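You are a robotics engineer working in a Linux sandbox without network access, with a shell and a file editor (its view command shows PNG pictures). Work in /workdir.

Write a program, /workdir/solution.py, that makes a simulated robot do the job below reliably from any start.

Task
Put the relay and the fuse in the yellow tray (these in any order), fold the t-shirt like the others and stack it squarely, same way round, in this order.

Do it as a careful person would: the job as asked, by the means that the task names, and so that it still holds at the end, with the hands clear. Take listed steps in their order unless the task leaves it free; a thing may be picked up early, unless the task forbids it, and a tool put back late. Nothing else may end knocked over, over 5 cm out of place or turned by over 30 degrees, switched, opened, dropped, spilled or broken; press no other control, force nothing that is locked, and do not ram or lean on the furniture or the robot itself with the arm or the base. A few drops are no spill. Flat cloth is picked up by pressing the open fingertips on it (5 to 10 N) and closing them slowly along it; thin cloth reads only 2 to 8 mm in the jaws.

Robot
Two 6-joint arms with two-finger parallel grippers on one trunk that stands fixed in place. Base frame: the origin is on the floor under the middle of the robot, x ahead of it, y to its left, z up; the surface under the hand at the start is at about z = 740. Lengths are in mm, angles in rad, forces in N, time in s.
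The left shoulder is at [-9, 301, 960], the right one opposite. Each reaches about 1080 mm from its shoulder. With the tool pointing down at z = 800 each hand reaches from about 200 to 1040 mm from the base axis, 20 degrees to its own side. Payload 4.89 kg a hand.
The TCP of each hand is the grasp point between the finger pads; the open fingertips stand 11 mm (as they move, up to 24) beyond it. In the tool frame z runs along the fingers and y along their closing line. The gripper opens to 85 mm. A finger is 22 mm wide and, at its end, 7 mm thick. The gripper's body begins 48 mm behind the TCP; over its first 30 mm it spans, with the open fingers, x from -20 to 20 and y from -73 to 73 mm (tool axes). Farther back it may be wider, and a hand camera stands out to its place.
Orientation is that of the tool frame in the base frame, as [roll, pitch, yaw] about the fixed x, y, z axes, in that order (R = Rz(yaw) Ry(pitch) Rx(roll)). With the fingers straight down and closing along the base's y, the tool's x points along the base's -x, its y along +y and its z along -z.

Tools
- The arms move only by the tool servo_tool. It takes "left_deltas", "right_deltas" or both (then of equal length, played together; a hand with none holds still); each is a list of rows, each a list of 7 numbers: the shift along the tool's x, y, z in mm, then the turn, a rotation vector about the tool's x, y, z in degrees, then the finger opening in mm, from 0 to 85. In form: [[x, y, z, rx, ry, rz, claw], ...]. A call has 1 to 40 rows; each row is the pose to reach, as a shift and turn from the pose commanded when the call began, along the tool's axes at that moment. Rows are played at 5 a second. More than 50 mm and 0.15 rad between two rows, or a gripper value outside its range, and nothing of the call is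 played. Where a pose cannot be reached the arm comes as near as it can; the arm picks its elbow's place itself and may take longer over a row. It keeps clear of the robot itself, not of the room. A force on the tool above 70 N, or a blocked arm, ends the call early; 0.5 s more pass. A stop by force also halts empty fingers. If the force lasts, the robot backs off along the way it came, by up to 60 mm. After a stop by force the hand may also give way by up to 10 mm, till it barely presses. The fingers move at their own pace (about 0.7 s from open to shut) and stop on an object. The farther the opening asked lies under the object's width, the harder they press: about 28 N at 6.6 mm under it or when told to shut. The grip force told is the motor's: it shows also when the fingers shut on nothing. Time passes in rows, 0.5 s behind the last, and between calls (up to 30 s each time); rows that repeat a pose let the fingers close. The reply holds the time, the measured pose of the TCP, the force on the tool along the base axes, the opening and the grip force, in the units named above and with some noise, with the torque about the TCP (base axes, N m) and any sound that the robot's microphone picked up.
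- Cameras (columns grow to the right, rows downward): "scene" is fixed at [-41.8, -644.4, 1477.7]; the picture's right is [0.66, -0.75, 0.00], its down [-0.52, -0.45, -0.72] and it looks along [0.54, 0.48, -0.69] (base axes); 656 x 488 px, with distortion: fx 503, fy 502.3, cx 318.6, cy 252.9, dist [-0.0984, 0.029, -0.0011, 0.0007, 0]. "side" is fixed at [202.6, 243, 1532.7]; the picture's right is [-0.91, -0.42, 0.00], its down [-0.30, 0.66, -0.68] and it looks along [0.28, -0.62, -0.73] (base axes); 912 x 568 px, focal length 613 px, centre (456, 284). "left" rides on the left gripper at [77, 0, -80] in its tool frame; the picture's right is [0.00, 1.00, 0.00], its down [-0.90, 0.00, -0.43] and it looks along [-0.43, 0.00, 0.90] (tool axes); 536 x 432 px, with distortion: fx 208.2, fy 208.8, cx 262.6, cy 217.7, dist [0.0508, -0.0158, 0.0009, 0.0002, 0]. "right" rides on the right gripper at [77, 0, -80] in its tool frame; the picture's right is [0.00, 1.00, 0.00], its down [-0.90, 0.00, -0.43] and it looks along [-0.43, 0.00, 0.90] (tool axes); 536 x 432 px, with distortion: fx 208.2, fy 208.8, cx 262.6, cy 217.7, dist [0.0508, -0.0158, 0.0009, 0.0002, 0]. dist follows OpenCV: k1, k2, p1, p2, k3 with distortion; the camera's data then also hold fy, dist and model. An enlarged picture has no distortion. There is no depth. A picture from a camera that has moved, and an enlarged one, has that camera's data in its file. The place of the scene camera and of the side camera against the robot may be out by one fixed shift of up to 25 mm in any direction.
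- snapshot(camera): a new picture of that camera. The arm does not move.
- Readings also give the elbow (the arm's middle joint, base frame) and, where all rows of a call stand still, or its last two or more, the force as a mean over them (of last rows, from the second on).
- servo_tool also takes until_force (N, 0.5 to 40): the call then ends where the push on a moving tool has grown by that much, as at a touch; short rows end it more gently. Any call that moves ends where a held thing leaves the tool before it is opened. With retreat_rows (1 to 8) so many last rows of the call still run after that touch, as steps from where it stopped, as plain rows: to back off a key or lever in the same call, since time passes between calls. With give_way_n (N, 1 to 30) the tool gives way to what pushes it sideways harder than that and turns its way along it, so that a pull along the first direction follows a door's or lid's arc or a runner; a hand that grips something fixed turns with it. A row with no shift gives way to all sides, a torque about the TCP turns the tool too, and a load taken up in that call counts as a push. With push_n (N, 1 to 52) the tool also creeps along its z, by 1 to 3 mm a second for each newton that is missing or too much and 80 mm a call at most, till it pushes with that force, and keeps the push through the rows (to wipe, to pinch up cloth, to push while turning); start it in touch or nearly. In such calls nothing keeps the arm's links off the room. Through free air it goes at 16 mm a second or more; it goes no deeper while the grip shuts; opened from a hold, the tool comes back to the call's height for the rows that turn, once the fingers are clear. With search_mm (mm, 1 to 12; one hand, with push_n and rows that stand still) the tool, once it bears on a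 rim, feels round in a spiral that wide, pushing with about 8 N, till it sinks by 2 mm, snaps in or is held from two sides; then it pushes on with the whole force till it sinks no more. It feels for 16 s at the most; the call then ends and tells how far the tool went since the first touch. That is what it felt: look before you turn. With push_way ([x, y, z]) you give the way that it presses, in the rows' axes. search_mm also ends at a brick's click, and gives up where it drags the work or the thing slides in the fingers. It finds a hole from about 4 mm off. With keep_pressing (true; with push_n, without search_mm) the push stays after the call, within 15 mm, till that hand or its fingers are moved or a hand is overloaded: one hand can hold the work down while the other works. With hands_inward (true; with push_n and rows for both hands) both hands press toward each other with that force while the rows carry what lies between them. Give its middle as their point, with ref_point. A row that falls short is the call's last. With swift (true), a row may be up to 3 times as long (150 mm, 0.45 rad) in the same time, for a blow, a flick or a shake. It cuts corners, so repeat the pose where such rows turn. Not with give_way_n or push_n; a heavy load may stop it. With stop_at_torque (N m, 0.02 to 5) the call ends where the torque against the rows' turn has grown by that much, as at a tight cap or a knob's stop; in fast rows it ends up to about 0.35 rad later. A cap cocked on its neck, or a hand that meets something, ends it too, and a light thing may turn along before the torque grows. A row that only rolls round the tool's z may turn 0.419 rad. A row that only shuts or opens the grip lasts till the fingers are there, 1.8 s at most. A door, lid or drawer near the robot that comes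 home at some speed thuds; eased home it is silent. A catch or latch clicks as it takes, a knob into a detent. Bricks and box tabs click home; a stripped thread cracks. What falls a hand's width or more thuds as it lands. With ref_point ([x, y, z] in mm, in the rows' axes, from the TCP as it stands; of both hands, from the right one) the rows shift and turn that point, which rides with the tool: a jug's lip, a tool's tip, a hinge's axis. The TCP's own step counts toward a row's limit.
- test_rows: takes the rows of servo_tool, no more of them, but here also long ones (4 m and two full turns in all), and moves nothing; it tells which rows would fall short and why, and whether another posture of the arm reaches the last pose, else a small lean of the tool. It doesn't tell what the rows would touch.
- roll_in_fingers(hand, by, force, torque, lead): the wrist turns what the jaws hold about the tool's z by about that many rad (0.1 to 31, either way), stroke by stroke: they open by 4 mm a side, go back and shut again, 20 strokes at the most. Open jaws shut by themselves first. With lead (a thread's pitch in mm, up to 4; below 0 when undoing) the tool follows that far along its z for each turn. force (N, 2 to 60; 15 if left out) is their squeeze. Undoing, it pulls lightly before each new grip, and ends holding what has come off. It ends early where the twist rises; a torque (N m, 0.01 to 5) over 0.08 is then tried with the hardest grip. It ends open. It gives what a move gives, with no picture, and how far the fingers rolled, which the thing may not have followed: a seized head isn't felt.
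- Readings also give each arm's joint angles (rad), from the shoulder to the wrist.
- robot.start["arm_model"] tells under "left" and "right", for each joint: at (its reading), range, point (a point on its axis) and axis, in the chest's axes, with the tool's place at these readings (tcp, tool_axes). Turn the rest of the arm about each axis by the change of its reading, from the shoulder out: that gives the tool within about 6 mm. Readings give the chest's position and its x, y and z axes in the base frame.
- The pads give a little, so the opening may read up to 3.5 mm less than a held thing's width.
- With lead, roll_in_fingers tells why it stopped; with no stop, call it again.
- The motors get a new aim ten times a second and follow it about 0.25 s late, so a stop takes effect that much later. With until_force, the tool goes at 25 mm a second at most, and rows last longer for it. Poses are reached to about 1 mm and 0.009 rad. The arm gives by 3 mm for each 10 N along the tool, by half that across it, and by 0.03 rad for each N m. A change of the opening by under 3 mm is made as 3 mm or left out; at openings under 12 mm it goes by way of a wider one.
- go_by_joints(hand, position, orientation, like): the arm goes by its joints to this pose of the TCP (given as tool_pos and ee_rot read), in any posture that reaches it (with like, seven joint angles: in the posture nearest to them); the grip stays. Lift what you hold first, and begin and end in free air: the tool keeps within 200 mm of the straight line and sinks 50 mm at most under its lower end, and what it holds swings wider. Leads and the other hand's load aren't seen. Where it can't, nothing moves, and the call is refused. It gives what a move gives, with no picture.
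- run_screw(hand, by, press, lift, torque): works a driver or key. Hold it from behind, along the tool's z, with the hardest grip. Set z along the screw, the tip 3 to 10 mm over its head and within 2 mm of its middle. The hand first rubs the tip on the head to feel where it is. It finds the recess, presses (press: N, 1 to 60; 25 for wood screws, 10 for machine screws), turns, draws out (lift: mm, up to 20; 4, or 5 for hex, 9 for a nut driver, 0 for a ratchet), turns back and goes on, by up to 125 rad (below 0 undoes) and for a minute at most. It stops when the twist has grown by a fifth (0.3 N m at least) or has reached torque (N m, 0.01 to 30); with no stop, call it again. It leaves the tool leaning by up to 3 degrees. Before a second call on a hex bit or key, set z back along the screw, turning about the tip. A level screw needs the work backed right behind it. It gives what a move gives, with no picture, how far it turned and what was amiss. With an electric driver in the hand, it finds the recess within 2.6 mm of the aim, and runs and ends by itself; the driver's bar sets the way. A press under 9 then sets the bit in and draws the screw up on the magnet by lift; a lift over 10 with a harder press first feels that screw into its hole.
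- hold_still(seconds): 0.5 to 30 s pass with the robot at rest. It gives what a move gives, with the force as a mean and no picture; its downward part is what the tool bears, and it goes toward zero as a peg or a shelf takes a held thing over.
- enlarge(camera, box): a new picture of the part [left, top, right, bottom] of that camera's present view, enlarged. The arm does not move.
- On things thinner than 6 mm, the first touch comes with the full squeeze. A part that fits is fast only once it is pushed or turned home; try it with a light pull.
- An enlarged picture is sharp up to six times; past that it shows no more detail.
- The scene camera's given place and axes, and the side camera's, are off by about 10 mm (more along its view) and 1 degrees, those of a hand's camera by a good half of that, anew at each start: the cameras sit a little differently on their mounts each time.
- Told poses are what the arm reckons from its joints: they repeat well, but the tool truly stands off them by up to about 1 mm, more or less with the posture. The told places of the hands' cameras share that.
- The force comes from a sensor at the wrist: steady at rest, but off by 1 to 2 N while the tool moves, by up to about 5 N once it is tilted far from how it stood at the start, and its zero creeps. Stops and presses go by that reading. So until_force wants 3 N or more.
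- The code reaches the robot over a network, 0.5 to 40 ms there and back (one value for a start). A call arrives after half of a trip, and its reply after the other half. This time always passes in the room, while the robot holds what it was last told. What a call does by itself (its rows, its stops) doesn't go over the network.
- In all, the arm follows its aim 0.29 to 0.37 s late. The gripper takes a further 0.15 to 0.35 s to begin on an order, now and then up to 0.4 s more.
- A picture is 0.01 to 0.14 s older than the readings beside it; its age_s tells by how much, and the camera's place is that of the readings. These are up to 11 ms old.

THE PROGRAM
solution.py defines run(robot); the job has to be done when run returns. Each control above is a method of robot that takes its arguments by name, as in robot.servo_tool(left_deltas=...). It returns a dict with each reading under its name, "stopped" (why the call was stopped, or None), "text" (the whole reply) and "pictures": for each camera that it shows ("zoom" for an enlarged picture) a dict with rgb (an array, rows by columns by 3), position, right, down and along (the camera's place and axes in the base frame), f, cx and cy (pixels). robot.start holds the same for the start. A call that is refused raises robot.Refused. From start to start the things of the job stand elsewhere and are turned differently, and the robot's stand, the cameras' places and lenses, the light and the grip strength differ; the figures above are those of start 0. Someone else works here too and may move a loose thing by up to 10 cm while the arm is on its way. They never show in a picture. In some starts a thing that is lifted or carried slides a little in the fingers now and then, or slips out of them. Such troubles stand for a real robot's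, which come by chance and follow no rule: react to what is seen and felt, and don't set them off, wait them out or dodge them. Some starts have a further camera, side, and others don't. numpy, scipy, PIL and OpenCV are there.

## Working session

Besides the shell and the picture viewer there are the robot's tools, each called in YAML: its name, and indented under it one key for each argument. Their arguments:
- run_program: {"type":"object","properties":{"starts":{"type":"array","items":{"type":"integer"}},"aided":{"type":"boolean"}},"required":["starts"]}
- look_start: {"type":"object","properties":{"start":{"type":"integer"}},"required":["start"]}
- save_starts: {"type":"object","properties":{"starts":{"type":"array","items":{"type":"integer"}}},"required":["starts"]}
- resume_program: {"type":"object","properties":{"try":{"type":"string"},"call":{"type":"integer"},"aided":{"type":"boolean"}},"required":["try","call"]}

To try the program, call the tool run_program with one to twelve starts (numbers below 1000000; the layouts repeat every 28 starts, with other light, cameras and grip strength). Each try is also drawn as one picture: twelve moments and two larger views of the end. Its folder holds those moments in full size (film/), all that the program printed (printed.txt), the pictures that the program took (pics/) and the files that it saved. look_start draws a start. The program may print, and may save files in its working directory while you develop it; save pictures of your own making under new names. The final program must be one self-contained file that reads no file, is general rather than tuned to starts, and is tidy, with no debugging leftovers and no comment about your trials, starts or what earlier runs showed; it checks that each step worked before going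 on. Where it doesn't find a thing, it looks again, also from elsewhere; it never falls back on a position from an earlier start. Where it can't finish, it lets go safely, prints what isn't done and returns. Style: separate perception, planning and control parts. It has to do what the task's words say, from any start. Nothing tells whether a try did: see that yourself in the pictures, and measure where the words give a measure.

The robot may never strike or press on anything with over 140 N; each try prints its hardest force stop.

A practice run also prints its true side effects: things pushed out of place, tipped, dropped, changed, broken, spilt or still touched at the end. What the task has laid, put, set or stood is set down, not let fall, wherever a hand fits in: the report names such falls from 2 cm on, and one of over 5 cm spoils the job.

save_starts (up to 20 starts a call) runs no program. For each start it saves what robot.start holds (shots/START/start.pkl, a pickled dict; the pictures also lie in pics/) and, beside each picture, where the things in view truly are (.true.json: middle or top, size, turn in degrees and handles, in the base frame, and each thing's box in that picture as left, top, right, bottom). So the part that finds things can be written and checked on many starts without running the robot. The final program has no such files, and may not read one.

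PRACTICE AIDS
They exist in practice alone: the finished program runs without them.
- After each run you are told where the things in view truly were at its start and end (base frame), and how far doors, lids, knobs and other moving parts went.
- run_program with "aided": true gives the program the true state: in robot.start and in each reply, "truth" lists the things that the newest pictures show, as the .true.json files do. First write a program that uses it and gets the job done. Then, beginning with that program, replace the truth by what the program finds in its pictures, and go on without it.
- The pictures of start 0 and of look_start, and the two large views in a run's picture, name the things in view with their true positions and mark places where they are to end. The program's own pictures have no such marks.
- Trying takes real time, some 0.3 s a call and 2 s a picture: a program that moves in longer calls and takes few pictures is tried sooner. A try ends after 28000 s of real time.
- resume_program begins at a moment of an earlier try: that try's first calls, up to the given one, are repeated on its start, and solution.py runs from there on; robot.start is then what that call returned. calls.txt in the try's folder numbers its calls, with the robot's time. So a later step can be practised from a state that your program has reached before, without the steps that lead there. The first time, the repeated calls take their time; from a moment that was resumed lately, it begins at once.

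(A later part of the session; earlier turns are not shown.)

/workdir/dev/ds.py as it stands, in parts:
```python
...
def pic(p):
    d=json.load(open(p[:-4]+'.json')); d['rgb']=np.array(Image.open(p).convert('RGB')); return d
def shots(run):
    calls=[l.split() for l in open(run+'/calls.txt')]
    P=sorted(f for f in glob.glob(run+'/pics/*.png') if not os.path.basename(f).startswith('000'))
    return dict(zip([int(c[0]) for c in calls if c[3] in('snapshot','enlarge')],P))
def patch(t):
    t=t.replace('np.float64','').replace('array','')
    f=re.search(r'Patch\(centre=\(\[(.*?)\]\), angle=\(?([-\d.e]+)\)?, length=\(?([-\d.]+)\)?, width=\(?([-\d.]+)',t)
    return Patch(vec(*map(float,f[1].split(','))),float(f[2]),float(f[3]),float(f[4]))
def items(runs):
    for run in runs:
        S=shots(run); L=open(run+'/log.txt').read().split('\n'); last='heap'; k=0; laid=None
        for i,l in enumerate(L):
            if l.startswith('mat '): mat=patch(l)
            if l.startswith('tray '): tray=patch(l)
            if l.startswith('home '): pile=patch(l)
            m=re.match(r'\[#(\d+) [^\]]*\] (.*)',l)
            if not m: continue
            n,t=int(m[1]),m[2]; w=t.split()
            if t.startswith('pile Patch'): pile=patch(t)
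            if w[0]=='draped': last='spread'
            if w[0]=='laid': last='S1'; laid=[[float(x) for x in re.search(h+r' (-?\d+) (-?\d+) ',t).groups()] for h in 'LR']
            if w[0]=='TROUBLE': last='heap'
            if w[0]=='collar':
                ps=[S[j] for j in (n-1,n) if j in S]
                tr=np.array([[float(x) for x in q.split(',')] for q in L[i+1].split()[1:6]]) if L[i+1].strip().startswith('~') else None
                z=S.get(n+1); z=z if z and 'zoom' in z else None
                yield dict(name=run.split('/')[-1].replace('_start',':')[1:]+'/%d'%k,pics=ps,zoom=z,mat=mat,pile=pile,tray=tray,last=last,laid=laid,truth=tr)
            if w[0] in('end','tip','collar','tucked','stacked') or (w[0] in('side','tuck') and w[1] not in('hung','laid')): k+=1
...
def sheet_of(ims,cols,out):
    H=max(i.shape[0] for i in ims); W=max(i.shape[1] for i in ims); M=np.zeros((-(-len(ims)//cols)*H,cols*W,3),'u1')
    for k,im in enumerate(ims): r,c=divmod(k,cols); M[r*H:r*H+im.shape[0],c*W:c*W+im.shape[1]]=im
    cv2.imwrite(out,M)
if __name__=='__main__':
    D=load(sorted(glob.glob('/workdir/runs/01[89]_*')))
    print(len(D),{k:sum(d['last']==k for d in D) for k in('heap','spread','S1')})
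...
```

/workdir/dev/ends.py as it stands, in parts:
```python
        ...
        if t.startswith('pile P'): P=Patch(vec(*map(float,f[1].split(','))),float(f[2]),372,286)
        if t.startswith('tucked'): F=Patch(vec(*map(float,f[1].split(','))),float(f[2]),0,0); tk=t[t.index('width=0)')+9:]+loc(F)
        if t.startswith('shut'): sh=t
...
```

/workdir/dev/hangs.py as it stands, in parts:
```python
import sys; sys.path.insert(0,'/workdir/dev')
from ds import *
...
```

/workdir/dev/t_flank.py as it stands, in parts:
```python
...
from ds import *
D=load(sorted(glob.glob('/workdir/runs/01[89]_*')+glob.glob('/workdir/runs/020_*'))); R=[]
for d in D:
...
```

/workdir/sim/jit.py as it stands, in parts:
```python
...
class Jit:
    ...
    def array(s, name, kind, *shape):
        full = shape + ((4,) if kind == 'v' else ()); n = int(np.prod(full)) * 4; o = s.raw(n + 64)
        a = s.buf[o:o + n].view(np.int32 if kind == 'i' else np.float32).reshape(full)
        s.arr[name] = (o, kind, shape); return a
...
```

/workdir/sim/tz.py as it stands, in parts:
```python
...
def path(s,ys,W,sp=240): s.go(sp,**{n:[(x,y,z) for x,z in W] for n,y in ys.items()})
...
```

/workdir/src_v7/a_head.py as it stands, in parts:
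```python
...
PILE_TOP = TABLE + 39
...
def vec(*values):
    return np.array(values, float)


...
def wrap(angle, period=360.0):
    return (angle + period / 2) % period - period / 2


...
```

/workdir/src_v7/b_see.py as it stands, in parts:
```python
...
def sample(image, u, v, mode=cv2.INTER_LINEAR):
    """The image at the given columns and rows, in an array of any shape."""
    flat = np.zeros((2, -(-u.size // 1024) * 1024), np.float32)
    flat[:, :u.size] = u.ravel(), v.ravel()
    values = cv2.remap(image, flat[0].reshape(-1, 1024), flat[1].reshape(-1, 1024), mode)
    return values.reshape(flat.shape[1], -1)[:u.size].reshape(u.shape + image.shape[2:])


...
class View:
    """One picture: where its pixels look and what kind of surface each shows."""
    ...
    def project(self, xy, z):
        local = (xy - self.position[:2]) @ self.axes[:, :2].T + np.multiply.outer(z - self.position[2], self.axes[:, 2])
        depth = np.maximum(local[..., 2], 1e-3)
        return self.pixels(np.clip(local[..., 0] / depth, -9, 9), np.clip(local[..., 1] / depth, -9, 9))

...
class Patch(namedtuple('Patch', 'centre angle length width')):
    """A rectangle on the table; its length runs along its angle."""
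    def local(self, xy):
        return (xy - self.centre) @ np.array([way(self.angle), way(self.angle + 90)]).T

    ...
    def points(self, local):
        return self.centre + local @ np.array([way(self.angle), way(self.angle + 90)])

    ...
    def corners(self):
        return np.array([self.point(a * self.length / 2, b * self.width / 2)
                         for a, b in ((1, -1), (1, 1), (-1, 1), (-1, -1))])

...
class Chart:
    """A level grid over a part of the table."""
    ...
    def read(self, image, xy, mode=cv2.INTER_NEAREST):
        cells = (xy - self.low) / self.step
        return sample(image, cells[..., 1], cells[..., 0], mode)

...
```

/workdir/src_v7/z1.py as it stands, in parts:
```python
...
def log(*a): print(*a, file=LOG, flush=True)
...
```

View /workdir/view/b.jpg

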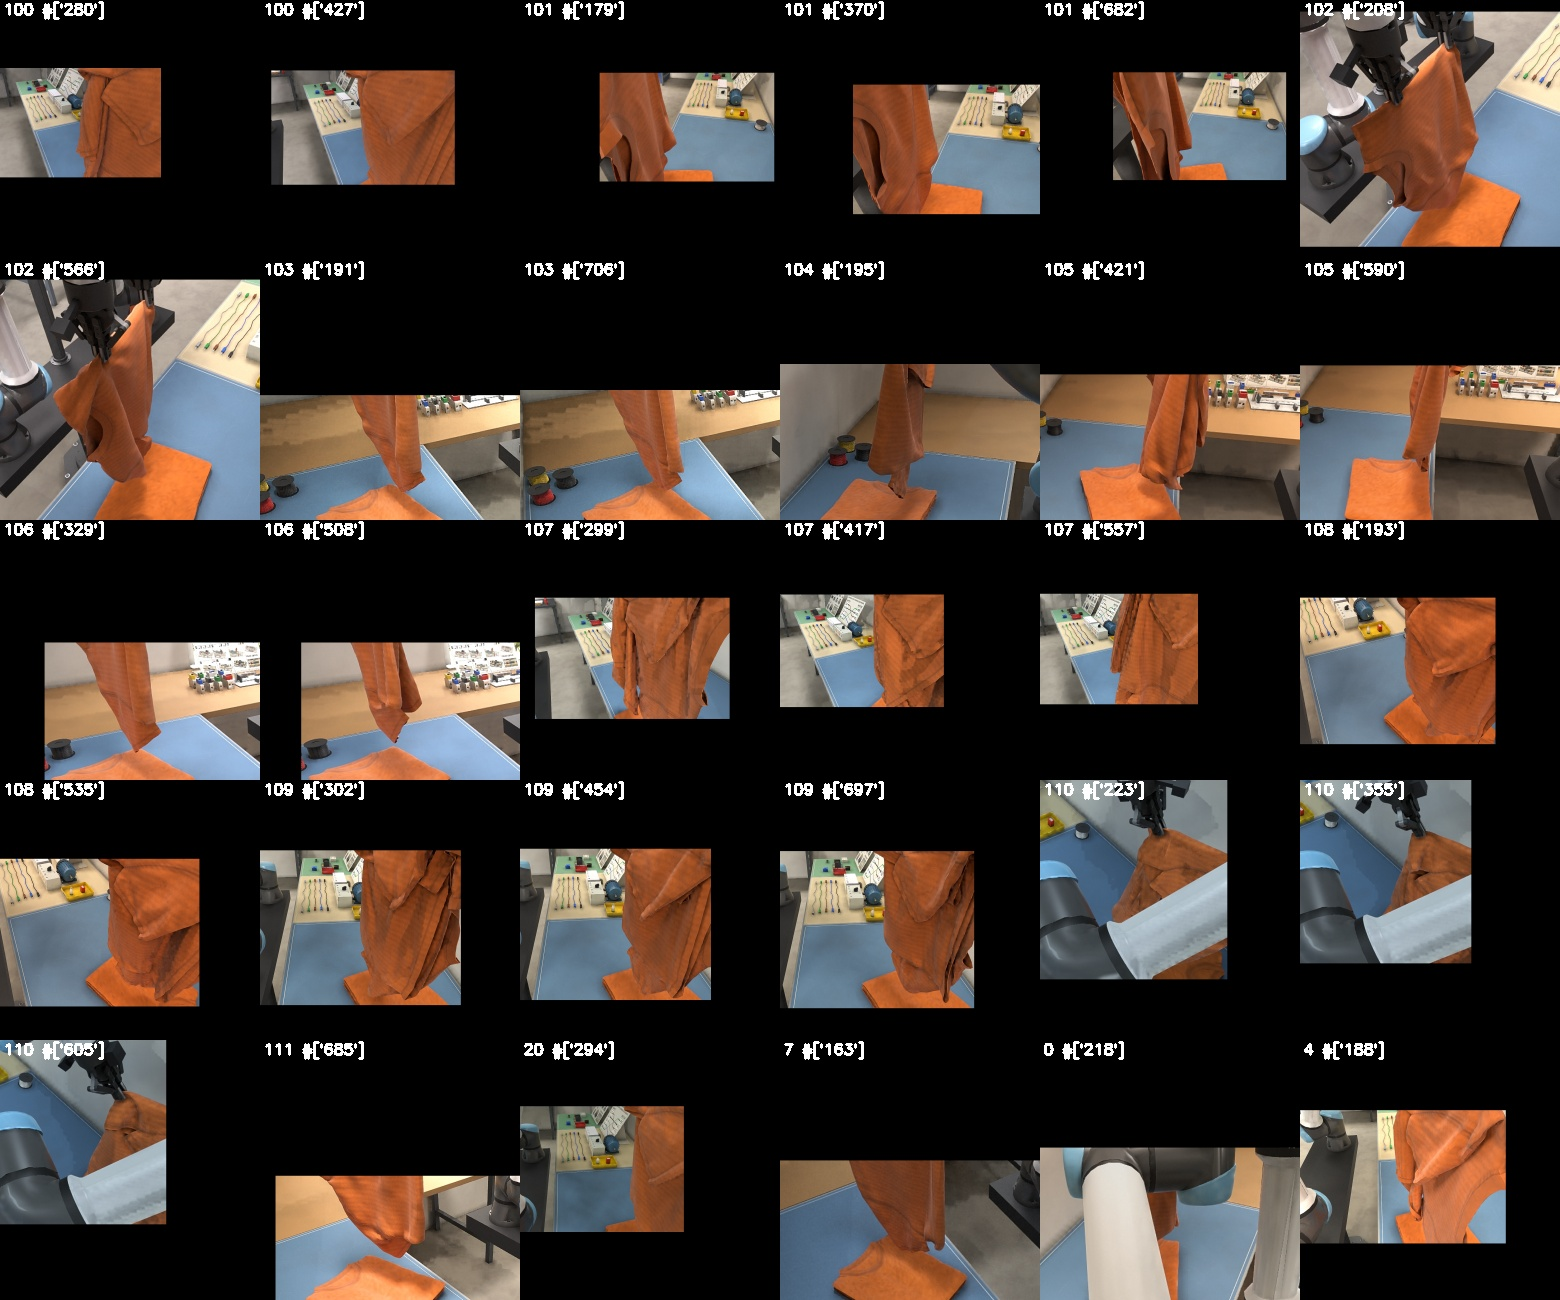

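View /workdir/view/a.jpg

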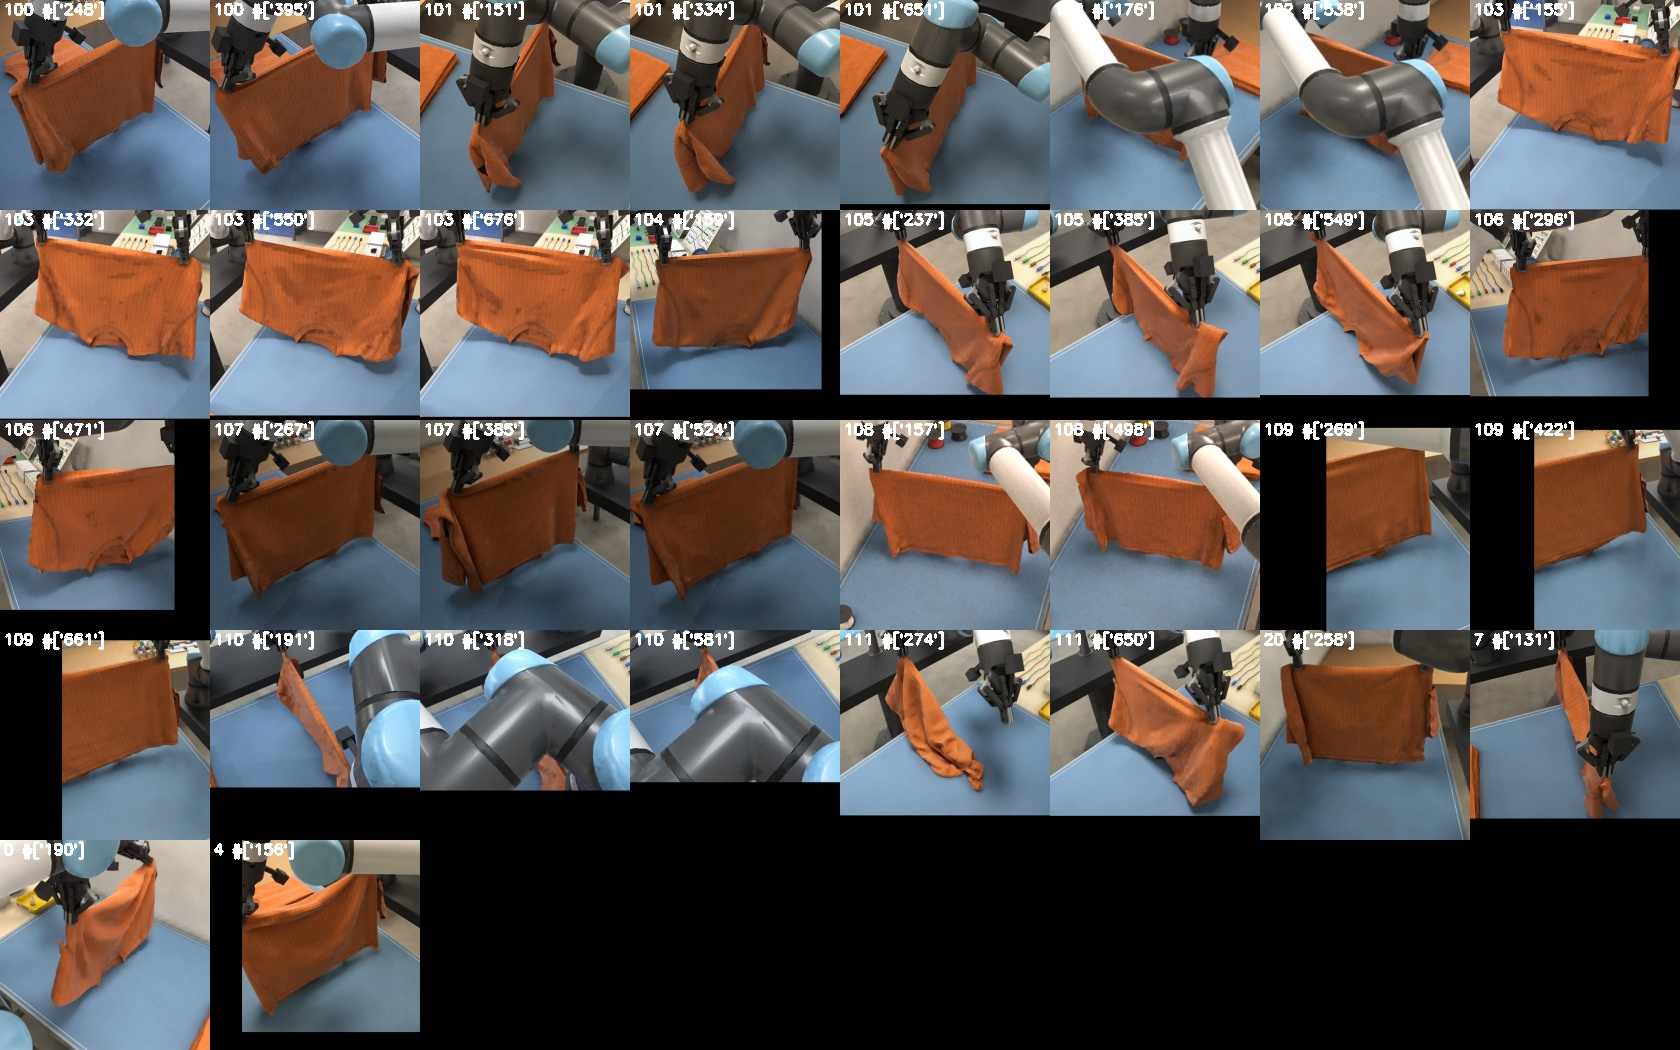

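```bash
cd /workdir; cat > dev/jt2.py <<'EOF'
import sys; sys.path.insert(0,'/workdir/dev')
from ds import *
for run in sys.argv[1:]:
    run='/workdir/runs/'+run; L=open(run+'/log.txt').read().split('\n'); ph=None
    for i,l in enumerate(L):
        m=re.match(r'\[#(\d+) [^\]]*\] (.*)',l)
        if not m: continue
        n,t=int(m[1]),m[2]; w=t.split()
        if w[0] in('stack','tuck','slope'): ph=w[0]; n0=n; rec={}
        if w[0]=='tucked': F=patch(t); lg=t[t.index('width=0)')+9:-2]
        if ph=='stack' and w[0] in('down','shut','hung2','laid'):
            rec[w[0]]=(n,{h:[float(x) for x in re.findall(r'-?[\d.]+',q)] for h,q in re.findall(r'([LR]) (-?\d+ [^LR]*)',t.split('|')[1])})
        if w[0]=='stacked':
            o=''
            for h in 'RL':
                d,s,g=(rec[k][1][h] for k in('down','shut','hung2'))
                o+=' %s a%3.0f b%3.0f z%3.0f y%4.0f Fz%2.0f/%2.0f g%.1f>%.1f |'%(h,*F.local(vec(*s[:2])),d[2],d[3],d[8],s[8],s[9],g[9])
            print('%3s#%3d c%d'%(run.split('start')[1],n,rec['down'][0]-n0),o,t[8:t.index(']')+1].replace('  ',' '),lg.replace('crease','')[-6:])
EOF
python3 dev/jt2.py 021_start1{00,01,02,03,04,05,06,07,08,09,10,11} 020_start{20,7,0,4} 019_start{5,15} 018_start18
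```

```text
100#280 c3  R a108 b118 z765 y  89 Fz 5/ 2 g4.6>4.2 | L a324 b118 z767 y  89 Fz 7/ 4 g6.1>5.7 | [-23.6 -10.1 61.3  0.6]  0.007
100#427 c3  R a108 b118 z765 y -93 Fz 5/ 2 g7.2>6.8 | L a334 b118 z767 y -93 Fz 6/ 3 g5.3>4.9 | [-21.5 -4.9 18.6  3.1]  0.026
101#179 c3  R a131 b118 z765 y  89 Fz 6/ 2 g5.2>5.2 | L a327 b118 z767 y -91 Fz 7/ 5 g4.8>4.4 | [ 1.6 -7.4 19.2 5.7]  0.173
101#370 c3  R a136 b118 z762 y  90 Fz 9/ 4 g8.0>7.6 | L a334 b118 z765 y -90 Fz 5/ 3 g6.0>4.8 | [-26.5 -4.9  9.9  5.5]  0.143
101#682 c2  R a112 b118 z767 y -90 Fz 4/ 2 g4.4>4.4 | L a337 b118 z767 y -90 Fz10/ 5 g4.0>4.0 | [-22.8 -7.5 27.5  2.3]  0.014
102#208 c3  R a134 b118 z765 y  89 Fz 4/ 2 g4.3>4.3 | L a329 b118 z767 y -91 Fz 8/ 5 g7.1>6.8 | [-29.6  2.7 27.2 -2. ]  0.045
102#566 c3  R a178 b118 z765 y 100 Fz 4/ 3 g6.5>5.9 | L a373 b118 z762 y -80 Fz 8/ 6 g4.0>4.0 | [-27.7  9.  31.  4.3]  0.075
103#191 c3  R a108 b118 z765 y  89 Fz 5/ 4 g7.6>6.9 | L a331 b118 z767 y -91 Fz 6/ 3 g3.3>3.3 | [-21.8 -4.7  2.9  6.4]  0.018
103#706 c3  R a108 b118 z765 y  89 Fz 6/ 2 g3.6>3.6 | L a332 b118 z765 y -91 Fz 8/ 4 g7.6>6.9 | [-19.4  1.2  2.8  6.4]  0.035
104#195 c3  R a108 b118 z762 y  88 Fz10/ 6 g5.9>4.3 | L a327 b118 z767 y -92 Fz 7/ 4 g7.6>7.2 | [ 1.3 -4. 19.6 10.2]  0.006
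105#421 c3  R a140 b118 z762 y -89 Fz10/ 7 g3.6>3.2 | L a337 b118 z767 y -89 Fz 9/ 7 g6.4>6.0 | [-27.7  0.1 11.8 -2.2]  0.100
105#590 c4  R a136 b118 z763 y  82 Fz 6/ 4 g4.0>4.0 | L a334 b118 z767 y -98 Fz 5/ 1 g3.2>3.2 | [-30.8  2.2 39.8 10.5]  0.063
106#329 c4  R a108 b118 z767 y  86 Fz 7/ 5 g7.6>6.8 | L a325 b118 z763 y -94 Fz 8/ 4 g5.5>5.2 | [-14.7  3.7  5.9 -4.2]  0.015
106#508 c4  R a136 b118 z763 y  88 Fz 7/ 6 g6.8>6.5 | L a333 b118 z762 y -92 Fz 9/ 6 g5.2>4.8 | [-24.4  7.8 14.  -0.2]  0.046
107#299 c3  R a109 b118 z765 y  91 Fz 5/ 2 g3.2>3.2 | L a336 b118 z762 y -89 Fz 5/ 5 g7.6>7.2 | [-14.7 -5.9 54.6 -4.7]  0.016
107#417 c3  R a140 b118 z765 y  88 Fz 5/ 1 g4.4>4.4 | L a337 b118 z767 y  88 Fz 6/ 3 g4.4>4.4 | [-26.1  5.5 33.3  0.5]  0.074
107#557 c4  R a133 b118 z764 y  89 Fz 6/ 3 g3.2>3.2 | L a328 b118 z762 y  89 Fz 7/ 4 g4.4>4.0 | [-25.9 -8.5 62.1 -2.1]  0.049
108#193 c3  R a143 b118 z765 y  92 Fz 5/ 4 g6.8>6.1 | L a338 b118 z762 y  92 Fz11/ 8 g4.3>3.6 | [-24.5 -4.4  1.9  0.9]  0.049
108#535 c4  R a151 b118 z765 y  89 Fz 7/ 4 g5.8>5.8 | L a346 b118 z763 y  89 Fz 6/ 5 g5.0>4.0 | [-25.2 -0.4  1.7 -1.9]  0.105
109#302 c4  R a134 b118 z764 y  90 Fz 8/ 4 g7.2>6.7 | L a329 b118 z762 y -90 Fz11/ 6 g3.6>3.6 | [-21.3 -6.6  9.7  9.8]  0.092
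109#454 c3  R a139 b118 z767 y -88 Fz 9/ 7 g5.3>5.3 | L a350 b118 z765 y -88 Fz 6/ 5 g6.5>4.8 | [-16.6 -6.6 15.1 14.1]  0.031
109#697 c3  R a157 b118 z762 y  95 Fz10/ 6 g6.7>6.7 | L a352 b118 z765 y  95 Fz 7/ 4 g5.3>4.8 | [-19.5 -2.9 11.4  6.9]  0.071
110#223 c3  R a134 b118 z765 y  87 Fz 6/ 4 g5.6>3.2 | L a330 b118 z767 y  87 Fz 5/ 4 g6.4>6.4 | [-25.5 -4.8 53.  1.1]  0.061
110#355 c4  R a136 b118 z763 y  90 Fz 7/ 4 g4.8>4.8 | L a333 b118 z766 y -74 Fz 5/ 1 g3.2>3.2 | [-30.4 -5.  13.3  0.2]  0.064
110#605 c3  R a148 b118 z762 y  91 Fz10/10 g6.4>6.0 | L a340 b118 z766 y -89 Fz 4/ 1 g8.4>8.0 | [-21.6 -7.5  6.4  5.4]  0.105
111#685 c4  R a161 b118 z763 y  88 Fz 6/ 3 g7.2>6.8 | L a356 b118 z764 y  88 Fz 8/ 4 g4.4>4.0 | [-27.2 -5.6 17.6 -0.5]  0.111
 20#294 c3  R a102 b118 z767 y  89 Fz 6/ 4 g7.6>7.2 | L a337 b118 z762 y -91 Fz 7/ 6 g6.0>4.8 | [-8.8 0.3 -1.5 0.7]  0.036
  7#163 c3  R a102 b118 z765 y -91 Fz 5/ 3 g5.9>5.3 | L a337 b118 z765 y -91 Fz 6/ 3 g6.4>5.3 | [-10.2 -1.3  1.6  1.9]  0.026
  0#218 c3  R a111 b118 z767 y  91 Fz10/ 7 g5.6>4.8 | L a342 b118 z765 y -89 Fz 5/ 4 g7.1>5.2 | [-10.7 11.4 -2.3  2.8]  0.016
  4#188 c3  R a102 b118 z762 y  88 Fz 7/ 4 g4.0>4.0 | L a337 b118 z765 y -92 Fz 7/ 4 g7.2>6.0 | [-16.9 -4.8 60.6 -4.6]  0.043
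  5#249 c3  R a 92 b118 z765 y -93 Fz 4/ 0 g4.3>4.3 | L a343 b118 z762 y -93 Fz10/ 8 g4.3>3.6 | [-7.9 -2.5 19.9 0.5]  0.134
 15#319 c3  R a 92 b118 z762 y -86 Fz11/ 9 g5.1>5.1 | L a363 b118 z765 y -86 Fz 4/ 2 g5.1>4.8 | [-9.3 2.7 20.7 7.1]  0.046Traceback (most recent call last):
  File "/workdir/dev/jt2.py", line 16, in <module>
    d,s,g=(rec[k][1][h] for k in('down','shut','hung2'))
    ^^^^^
  File "/workdir/dev/jt2.py", line 16, in <genexpr>
    d,s,g=(rec[k][1][h] for k in('down','shut','hung2'))
           ~~~^^^
KeyError: 'down'
```

```bash
cd /workdir; cat dev/jtab.py | head -30; python3 dev/jtab.py 17 | cut -c1-200 | head -40; ls runs; cat runs/021_start107/calls.txt | sed -n 283,296p | cut -c1-250
```

```text
import re,glob,sys
sys.path.insert(0,'/workdir/dev')
from ds import *
for run in sorted(glob.glob('/workdir/runs/0*_start*')):
    if not os.path.exists(run+'/log.txt') or int(run.split('/')[-1][:3])<int(sys.argv[1]): continue
    L=open(run+'/log.txt').read().split('\n'); F=None; st=False
    for i,l in enumerate(L):
        m=re.match(r'\[#(\d+) [^\]]*\] (.*)',l)
        if not m: continue
        t=m[2]
        def loc(F,j=None):
            j=i+1
            if not L[j].strip().startswith('~'): return ''
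            c=np.array([[float(x) for x in w.split(',')] for w in L[j].split()[1:6]]); return ' '.join('%.0f,%.0f'%tuple(p) for p in F.local(c[:,:2])[:4])
        if t.startswith('tucked') and 'Patch' in t: F=patch(t); tk=loc(F)
        if t.startswith('stack '): st=True; print(run[-11:],'tucked',tk)
        if st and t.startswith(('down','shut')):
            hs=re.findall(r'([LR]) (-?\d+) (-?\d+) (\d+) (-?\d+) (-?\d+) (-?\d+) F(\S+) g(\S+)',t)
            print('    ',t[:4],' | '.join('%s %s z%s lean%s,%s F%s g%s'%(h[0],F.local(vec(float(h[1]),float(h[2]))).round(),h[3],h[5],h[6],h[7],h[8]) for h in hs))
        if st and t.startswith('hung2'): print('     hung',re.findall(r'g\d\S*',t),L[i+1].strip()[:90])
        if t.startswith(('stacked','TROUBLE')) and st: st=False; print('     =>',t[:64])
018_start18 tucked 77,-243 74,233 177,244 113,-204
     down L [338. 140.] z765 lean0,-0 F-0,0,5 g43.2 | R [ 92. 140.] z762 lean0,-0 F-1,-0,7 g43.7
     shut L [337. 118.] z769 lean0,-0 F-1,-0,3 g6.5 | R [ 92. 118.] z766 lean0,-0 F-1,0,4 g6.5
018_start18 tucked 77,-243 74,233 177,244 113,-204
018_start18 tucked 77,-243 74,233 177,244 113,-204
     => stacked [-15.8  -7.2   2.    9.6] |
018_start22 tucked 108,-212 148,190 129,131 183,-217
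     down L [324. 140.] z765 lean-0,-0 F-0,0,6 g44.4 | R [ 92. 140.] z767 lean-0,-0 F-2,-2,9 g44.0
     shut L [324. 118.] z769 lean-0,-0 F-1,-0,3 g5.2 | R [ 92. 118.] z771 lean-0,-0 F-3,-0,6 g8.0
018_start22 tucked 108,-212 148,190 129,131 183,-217
018_start22 tucked 108,-212 148,190 129,131 183,-217
     => stacked [-16.7   5.8  -0.6  67.7] |
018_start22 tucked 108,-212 148,190 129,131 183,-217
     down L [-123.   28.] z809 lean0,-0 F-0,1,5 g45.6 | R [-328.  -82.] z812 lean0,-0 F-1,-0,5 g45.6
     shut L [-113.    9.] z813 lean0,-0 F-1,-2,2 g6.4 | R [-317. -102.] z816 lean0,-0 F-3,-1,3 g3.2
018_start22 tucked 108,-212 148,190 129,131 183,-217
018_start22 tucked 108,-212 148,190 129,131 183,-217
     => stacked [-13.9  10.5  55.7   5.8] |
019_start12 tucked 177,-212 168,180 166,210 135,-175
     down L [366. 140.] z765 lean0,-0 F0,1,6 g42.0 | R [ 92. 140.] z762 lean0,-0 F-1,-1,7 g44.0
     shut L [366. 118.] z769 lean0,-0 F0,-0,2 g3.6 | R [ 92. 118.] z766 lean0,-0 F-1,1,3 g4.1
     hung ['g2', 'g3.6', 'g4.1'] ~ 529,-284,859 500,-263,1042 536,-478,1139 561,-477,840 572,-616,1185 top 1346
     => stacked [-7.6 -2.5 94.8  0.9] neck 0.050 crease 0.156 0.029 |
019_start12 tucked 163,-221 158,130 141,150 118,-269
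     down L [351. 140.] z765 lean0,0 F1,1,5 g44.0 | R [ 92. 140.] z762 lean0,0 F-1,-1,6 g45.6
     shut L [351. 118.] z769 lean0,0 F-1,1,3 g3.6 | R [ 92. 118.] z766 lean0,0 F-1,0,3 g3.6
     hung ['g2', 'g3.6', 'g3.2'] ~ 508,-350,849 481,-308,1024 588,-488,1139 639,-498,847 649,-632,1190 top 1344
     => stacked [-12.3  -1.6  84.5  -1. ] neck 0.052 crease 0.139 0.013 
019_start15 tucked 109,-184 150,223 163,248 118,-179
     down L [363. 140.] z765 lean0,-0 F-0,0,4 g42.9 | R [ 92. 140.] z762 lean0,-0 F0,0,11 g44.1
     shut L [363. 118.] z769 lean0,-0 F-2,-1,2 g5.1 | R [ 92. 118.] z766 lean0,-0 F-3,0,9 g5.1
     hung ['g2', 'g4.8', 'g5.1'] ~ 516,-733,992 520,-693,1248 489,-651,1139 526,-629,853 555,-776,1196 top 1347
     => stacked [-9.3  2.7 20.7  7.1] neck 0.050 crease 0.076 0.000 |
/019_start2 tucked 137,-232 117,141 119,165 115,-161
     down L [347. 140.] z765 lean0,0 F-2,-0,6 g43.7 | R [ 92. 140.] z765 lean0,0 F-0,-0,7 g45.2
     shut L [346. 118.] z769 lean0,0 F-2,-1,4 g2.7 | R [ 92. 118.] z769 lean0,0 F-1,1,4 g3.9
     hung ['g2', 'g2.7', 'g3.9'] ~ 583,-585,961 602,-567,1320 551,-536,1160 595,-524,859 622,-652,1195 top 1349
     => stacked [-16.   13.    7.7   5.4] neck 0.027 crease 0.113 0.011 
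/019_start5 tucked 167,-227 86,206 170,234 102,-147
     down L [343. 140.] z762 lean-0,-0 F-1,1,10 g44.4 | R [ 92. 140.] z765 lean-0,-0 F0,-0,4 g43.9
003_start7
004_start0
004_start10
004_start11
004_start12
004_start13
004_start15
004_start17
004_start2
004_start20
004_start3
004_start5
004_start8
005_start18
005_start20
005_start22
005_start24
005_start6
005_start7
006_start18
006_start20
006_start22
006_start24
006_start6
006_start7
007_start20
007_start22
007_start6
008_start6
009_start20
010_start16
010_start18
010_start22
010_start23
010_start24
010_start6
011_start0
011_start1
011_start10
011_start11
011_start2
011_start3
011_start4
011_start5
011_start6
011_start7
011_start8
011_start9
012_start12
012_start13
012_start14
012_start15
012_start16
012_start17
012_start18
012_start19
012_start20
012_start21
012_start22
012_start23
013_start16
013_start18
013_start2
013_start22
013_start24
013_start6
014_start18
015_start2
016_start18
016_start2
016_start6
017_start16
017_start18
017_start2
017_start22
017_start23
017_start7
018_start14
018_start16
018_start18
018_start19
018_start22
018_start26
019_start12
019_start15
019_start2
019_start27
019_start5
019_start6
020_start0
020_start20
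020_start21
020_start4
020_start7
020_start9
021_start100
021_start101
021_start102
021_start103
021_start104
021_start105
021_start106
021_start107
021_start108
021_start109
021_start110
021_start111
283 466.8 s snapshot
284 470.2 s servo_tool
285 472.3 s servo_tool
286 473.2 s servo_tool
287 475.7 s servo_tool
288 479.0 s servo_tool
289 480.1 s hold_still
290 480.1 s snapshot
291 480.2 s snapshot
292 484.6 s servo_tool
293 484.7 s snapshot
294 487.2 s servo_tool
295 489.8 s servo_tool
296 489.8 s snapshot
```

```bash
cd /workdir; grep -n "def find_pile" -A62 src/b_see.py; for r in 020_start20 020_start7 020_start0 020_start4 019_start5; do grep -h -A1 '\] pile P' runs/$r/log.txt | tail -2 | cut -c1-220; done; for s in 100 101 102 105 106 108 109 110; do grep -h '\] pile P' runs/021_start$s/log.txt | tail -1 | cut -c1-150; done
```

```text
229:def find_pile(views, mat, guess=None, level=PILE_TOP):
230-    """The folded shirts: the rectangle that has cloth inside and none around it. It points the way of the guess."""
231-    chart = Chart.over(guess or mat, 170, 3.0)
232-    kinds = [v.kinds(chart.xy, level) for v in views]
233-    bare = np.any([k == MAT for k in kinds], 0)
234-    cloth = np.any([k == CLOTH for k in kinds], 0) & ~bare
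235-    bare |= ~cloth & np.any([v.shows(chart.xy, level) for v in views], 0)
236-    depth = ndimage.distance_transform_edt(grown(grown(cloth, 2), -2)) * chart.step
237-    if guess:
238-        depth *= norm(chart.xy - guess.centre, axis=-1) < 160
239-    if depth.max() < 0.4 * PACKET[1]:
240-        return None
241-    field = cv2.GaussianBlur(cloth.astype('f4') - bare, (0, 0), 2.0)
242-
243-    def misfit(p):
244-        points, normals = along_outline(Patch(p[:2], p[2], *PACKET).corners(), 12.0)
245-        return sum((chart.read(field, points + d * normals, cv2.INTER_LINEAR)
246-                    - chart.read(field, points - d * normals, cv2.INTER_LINEAR)).mean() for d in (7, 14, 28)) / 6
247-
248-    seeds = chart.xy[depth > 0.85 * depth.max()]
249-    tries = [np.r_[xy, a] for xy in seeds[::len(seeds) // 25 + 1] for a in range(-90, 90, 10)]
250-    best = min((polish(misfit, p, vec(10, 10, 3)) for p in sorted(tries, key=misfit)[:4]), key=misfit)
251-    ahead = guess.angle if guess else 0.0
252-    return Patch(best[:2], ahead + wrap(best[2] - ahead, 180), *PACKET) if misfit(best) < -0.5 else None
253-
254-
255-def collar_first(view, pile):
256-    """The pile, pointing to the end at which its collar shows."""
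257-    def pattern(sense):
258-        shade = view.shade(pile.points(Chart((60, -80), (150, 80), 2.0).xy * (sense, 1)), PILE_TOP)
259-        return np.percentile(cv2.GaussianBlur(shade, (0, 0), 8) - cv2.GaussianBlur(shade, (0, 0), 1.5), 95)
260-
261-    return pile if 1.3 * pattern(1) > pattern(-1) else pile._replace(angle=wrap(pile.angle + 180))
262-
263-
264-class Floor(Chart):
265-    """How much room each spot has to the wall and to what stands on the mat or left of it, the tray apart."""
266-
267-    def __init__(self, views, mat, tray):
268-        half = vec(mat.length, mat.width) / 2
269-        super().__init__(mat.centre - half - 400, mat.centre + half + 400, 4.0)
270-        ahead, left = np.moveaxis(self.xy - mat.centre - half, -1, 0)
271-        free = np.any([np.isin(v.kinds(self.xy, TABLE), (MAT, CLOTH)) for v in views], 0)
272-        seen = np.any([v.shows(self.xy, TABLE) for v in views], 0)
273-        taken = grown(grown(seen & ~free & (mat.outside(self.xy) < -20) & (tray.outside(self.xy) > 30), -4), 4)
274-        colour = np.log(sample(views[0].rgb, *views[0].project(self.xy, TABLE)) + 5)
275-        tone = colour - np.median(colour[(abs(left - 55) < 25) & (abs(ahead + half[0]) < 250)], 0)
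276-        plain = (abs(tone[..., 1]) < 0.22) & (abs(tone[..., 0] - tone[..., 2]) < 0.11)
277-        taken |= ~plain & ~free & (left > 30) & (tray.outside(self.xy) > 30)
278-        self.room = ndimage.distance_transform_edt(~taken & (ahead < 0)).astype('f4') * self.step
279-
280-    def __call__(self, xy):
281-        return self.read(self.room, xy)
[#308 t=482.2 real=4331] pile Patch(centre=([ 475.9, -724.8]), angle=(3.3823746669201595), length=372.0, width=286.0) |
      pile truth [([467.0, -722.0], 4.0), ([477.0, -717.0], 4.0)]
[#189 t=308.4 real=2364] pile Patch(centre=([ 699.7, -622.5]), angle=(-3.130286721527021), length=372.0, width=286.0) |
      pile truth [([692.0, -625.0], -3.0), ([703.0, -631.0], -4.0)]
[#245 t=388.2 real=3337] pile Patch(centre=([ 562.2, -871.9]), angle=(-4.711493151928877), length=372.0, width=286.0) |
      pile truth [([553.0, -871.0], -5.0)]
[#215 t=353.7 real=2791] pile Patch(centre=([ 584.2, -709.3]), angle=(-9.583935533683466), length=372.0, width=286.0) |
      pile truth [([574.0, -708.0], -9.0), ([583.0, -715.0], -9.0)]
[#267 t=440.6 real=4129] pile Patch(centre=([ 500.4, -531.9]), angle=(6.78027172790291), length=372.0, width=286.0) |
      pile truth [([505.0, -535.0], 8.0), ([517.0, -526.0], 8.0)]
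[#437 t=733.5 real=10171] pile Patch(centre=([ 652.8, -674.3]), angle=(3.138779779647777), length=372.0, width=286.0) |
[#722 t=1236.2 real=15502] pile Patch(centre=([ 684.7, -586. ]), angle=(6.7378569163472), length=372.0, width=286.0) |
[#606 t=1023.5 real=13601] pile Patch(centre=([ 560.3, -695. ]), angle=(-0.9075607839620976), length=372.0, width=286.0) |
[#614 t=1039.4 real=14309] pile Patch(centre=([ 759.3, -717.2]), angle=(3.59287677981262), length=372.0, width=286.0) |
[#700 t=1134.2 real=14715] pile Patch(centre=([ 516.9, -575.8]), angle=(2.0907621730465284), length=372.0, width=286.0) |
[#683 t=1132.8 real=15043] pile Patch(centre=([ 460.4, -682.6]), angle=(2.2600356547545983), length=372.0, width=286.0) |
[#713 t=1185.3 real=15124] pile Patch(centre=([ 447.5, -717.1]), angle=(3.15211283165321), length=372.0, width=286.0) |
[#623 t=1048.7 real=14130] pile Patch(centre=([ 475. , -567.7]), angle=(2.6488778340284895), length=372.0, width=286.0) |
```

```bash
cd /workdir; cat > dev/pt.py <<'EOF'
import sys; sys.path.insert(0,'/workdir/dev')
from ds import *
for run in sorted(glob.glob('/workdir/runs/01[89]_*')+glob.glob('/workdir/runs/020_*')):
    L=open(run+'/log.txt').read().split('\n'); P=None
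    for i,l in enumerate(L):
        if '] pile Patch' in l and 'pile truth' in L[i+1]: P=patch(l); T=eval(L[i+1].split('truth')[1])
        if '] stacked' in l and P and 'pile truth' in L[i+2]:
            T2=eval(L[i+2].split('truth')[1]); c=np.array([[float(x) for x in w.split(',')] for w in L[i+1].split()[1:6]])
            print(run[-11:],'before',[ (P.local(vec(*t[0])).round().tolist(),round(wrap(t[1]-P.angle,180))) for t in T],'after',[P.local(vec(*t[0])).round().tolist() for t in T2],'neck',P.local(c[4,:2]).round(),l.split('stacked')[1][:26])
EOF
python3 dev/pt.py
cat > dev/pv.py <<'EOF'
import sys; sys.path.insert(0,'/workdir/dev')
from ds import *
ims=[]
for run in sys.argv[1:]:
    run='/workdir/runs/'+run; S=shots(run); L=open(run+'/log.txt').read().split('\n'); k=0
    for i,l in enumerate(L):
        m=re.match(r'\[#(\d+) [^\]]*\] (.*)',l)
        if not m: continue
        n,t=int(m[1]),m[2]
        if t.startswith('pile P'): P=patch(t); pn=n; T=eval(L[i+1].split('truth')[1]) if 'pile truth' in L[i+1] else []
        if t.startswith('stacked') and k<1:
            k+=1; v=View(pic(S[pn])); g=Chart((-246,-203),(246,203),1.0).xy[::-1,::-1]; im=np.clip(sample(v.rgb,*v.project(P.points(g),PILE_TOP))*.9,0,255).astype('u1')[...,::-1].copy()
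            px=lambda xy:np.round((246,203)-P.local(xy))[...,::-1].astype('i4')
            cv2.polylines(im,[px(P.corners())],True,(255,255,0))
            for q in T[:1]: cv2.polylines(im,[px(Patch(vec(*q[0]),q[1],372,286).corners())],True,(0,0,255))
            cv2.circle(im,tuple(int(x) for x in px(v.position[:2])),5,(0,255,0),2)
            cv2.putText(im,'%s #%d h%.0f'%(run.split('start')[1],n,v.position[2]-PILE_TOP),(4,16),0,.6,(0,0,0),2); ims.append(im)
sheet_of(ims,4,'/workdir/view/a.jpg')
EOF
python3 dev/pv.py 020_start20 020_start7 020_start4 020_start0 021_start100 021_start101 021_start104 021_start108
```

```text
018_start18 before [([-6.0, -1.0], 0)] after [[-6.0, -1.0], [1.0, -7.0]] neck [158.  -2.]  [-15.8  -7.2   2.    9.6]
018_start22 before [([-10.0, 3.0], 1)] after [[-10.0, 3.0], [-3.0, -6.0]] neck [154. -26.]  [-16.7   5.8  -0.6  67.7]
018_start22 before [([-10.0, 3.0], 1)] after [[-10.0, 3.0], [-3.0, -6.0]] neck [159. -30.]  [-13.9  10.5  55.7   5.8]
019_start12 before [([-6.0, 4.0], 0)] after [[-6.0, 4.0], [7.0, 9.0]] neck [169.  13.]  [-7.6 -2.5 94.8  0.9] nec
019_start12 before [([-7.0, 5.0], 0), ([-3.0, -3.0], 1)] after [[-7.0, 5.0], [-3.0, -3.0]] neck [166.   6.]  [-12.3  -1.6  84.5  -1. ]
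019_start15 before [([-8.0, 1.0], 1), ([0.0, -6.0], 1)] after [[-8.0, 1.0], [0.0, -6.0]] neck [166.   4.]  [-9.3  2.7 20.7  7.1] nec
/019_start2 before [([-6.0, 7.0], 0)] after [[-6.0, 7.0], [4.0, 4.0]] neck [142.  11.]  [-16.   13.    7.7   5.4]
/019_start5 before [([-12.0, 5.0], 1)] after [[-12.0, 5.0], [3.0, 6.0]] neck [168.  -4.]  [-7.9 -2.5 19.9  0.5] nec
/019_start6 before [([-13.0, 5.0], 0)] after [[-13.0, 5.0], [-0.0, 7.0]] neck [173.  -0.]  [ 1.   7.1 40.7 -3.9] nec
/020_start0 before [([-13.0, -1.0], 0), ([-5.0, -8.0], 1)] after [[-13.0, -1.0], [-5.0, -8.0]] neck [164.  -3.]  [-10.7  11.4  -2.3   2.8]
020_start20 before [([-9.0, -0.0], 0), ([4.0, 5.0], 1)] after [[-9.0, -0.0], [4.0, 5.0]] neck [161.  -7.]  [-8.8  0.3 -1.5  0.7] nec
/020_start4 before [([-8.0, -1.0], 1), ([4.0, 2.0], 1)] after [[-8.0, -1.0], [4.0, 2.0]] neck [158.  10.]  [-16.9  -4.8  60.6  -4.6]
/020_start7 before [([-4.0, -0.0], 0)] after [[-4.0, -0.0], [3.0, -9.0]] neck [160.  -1.]  [-10.2  -1.3   1.6   1.9]
```

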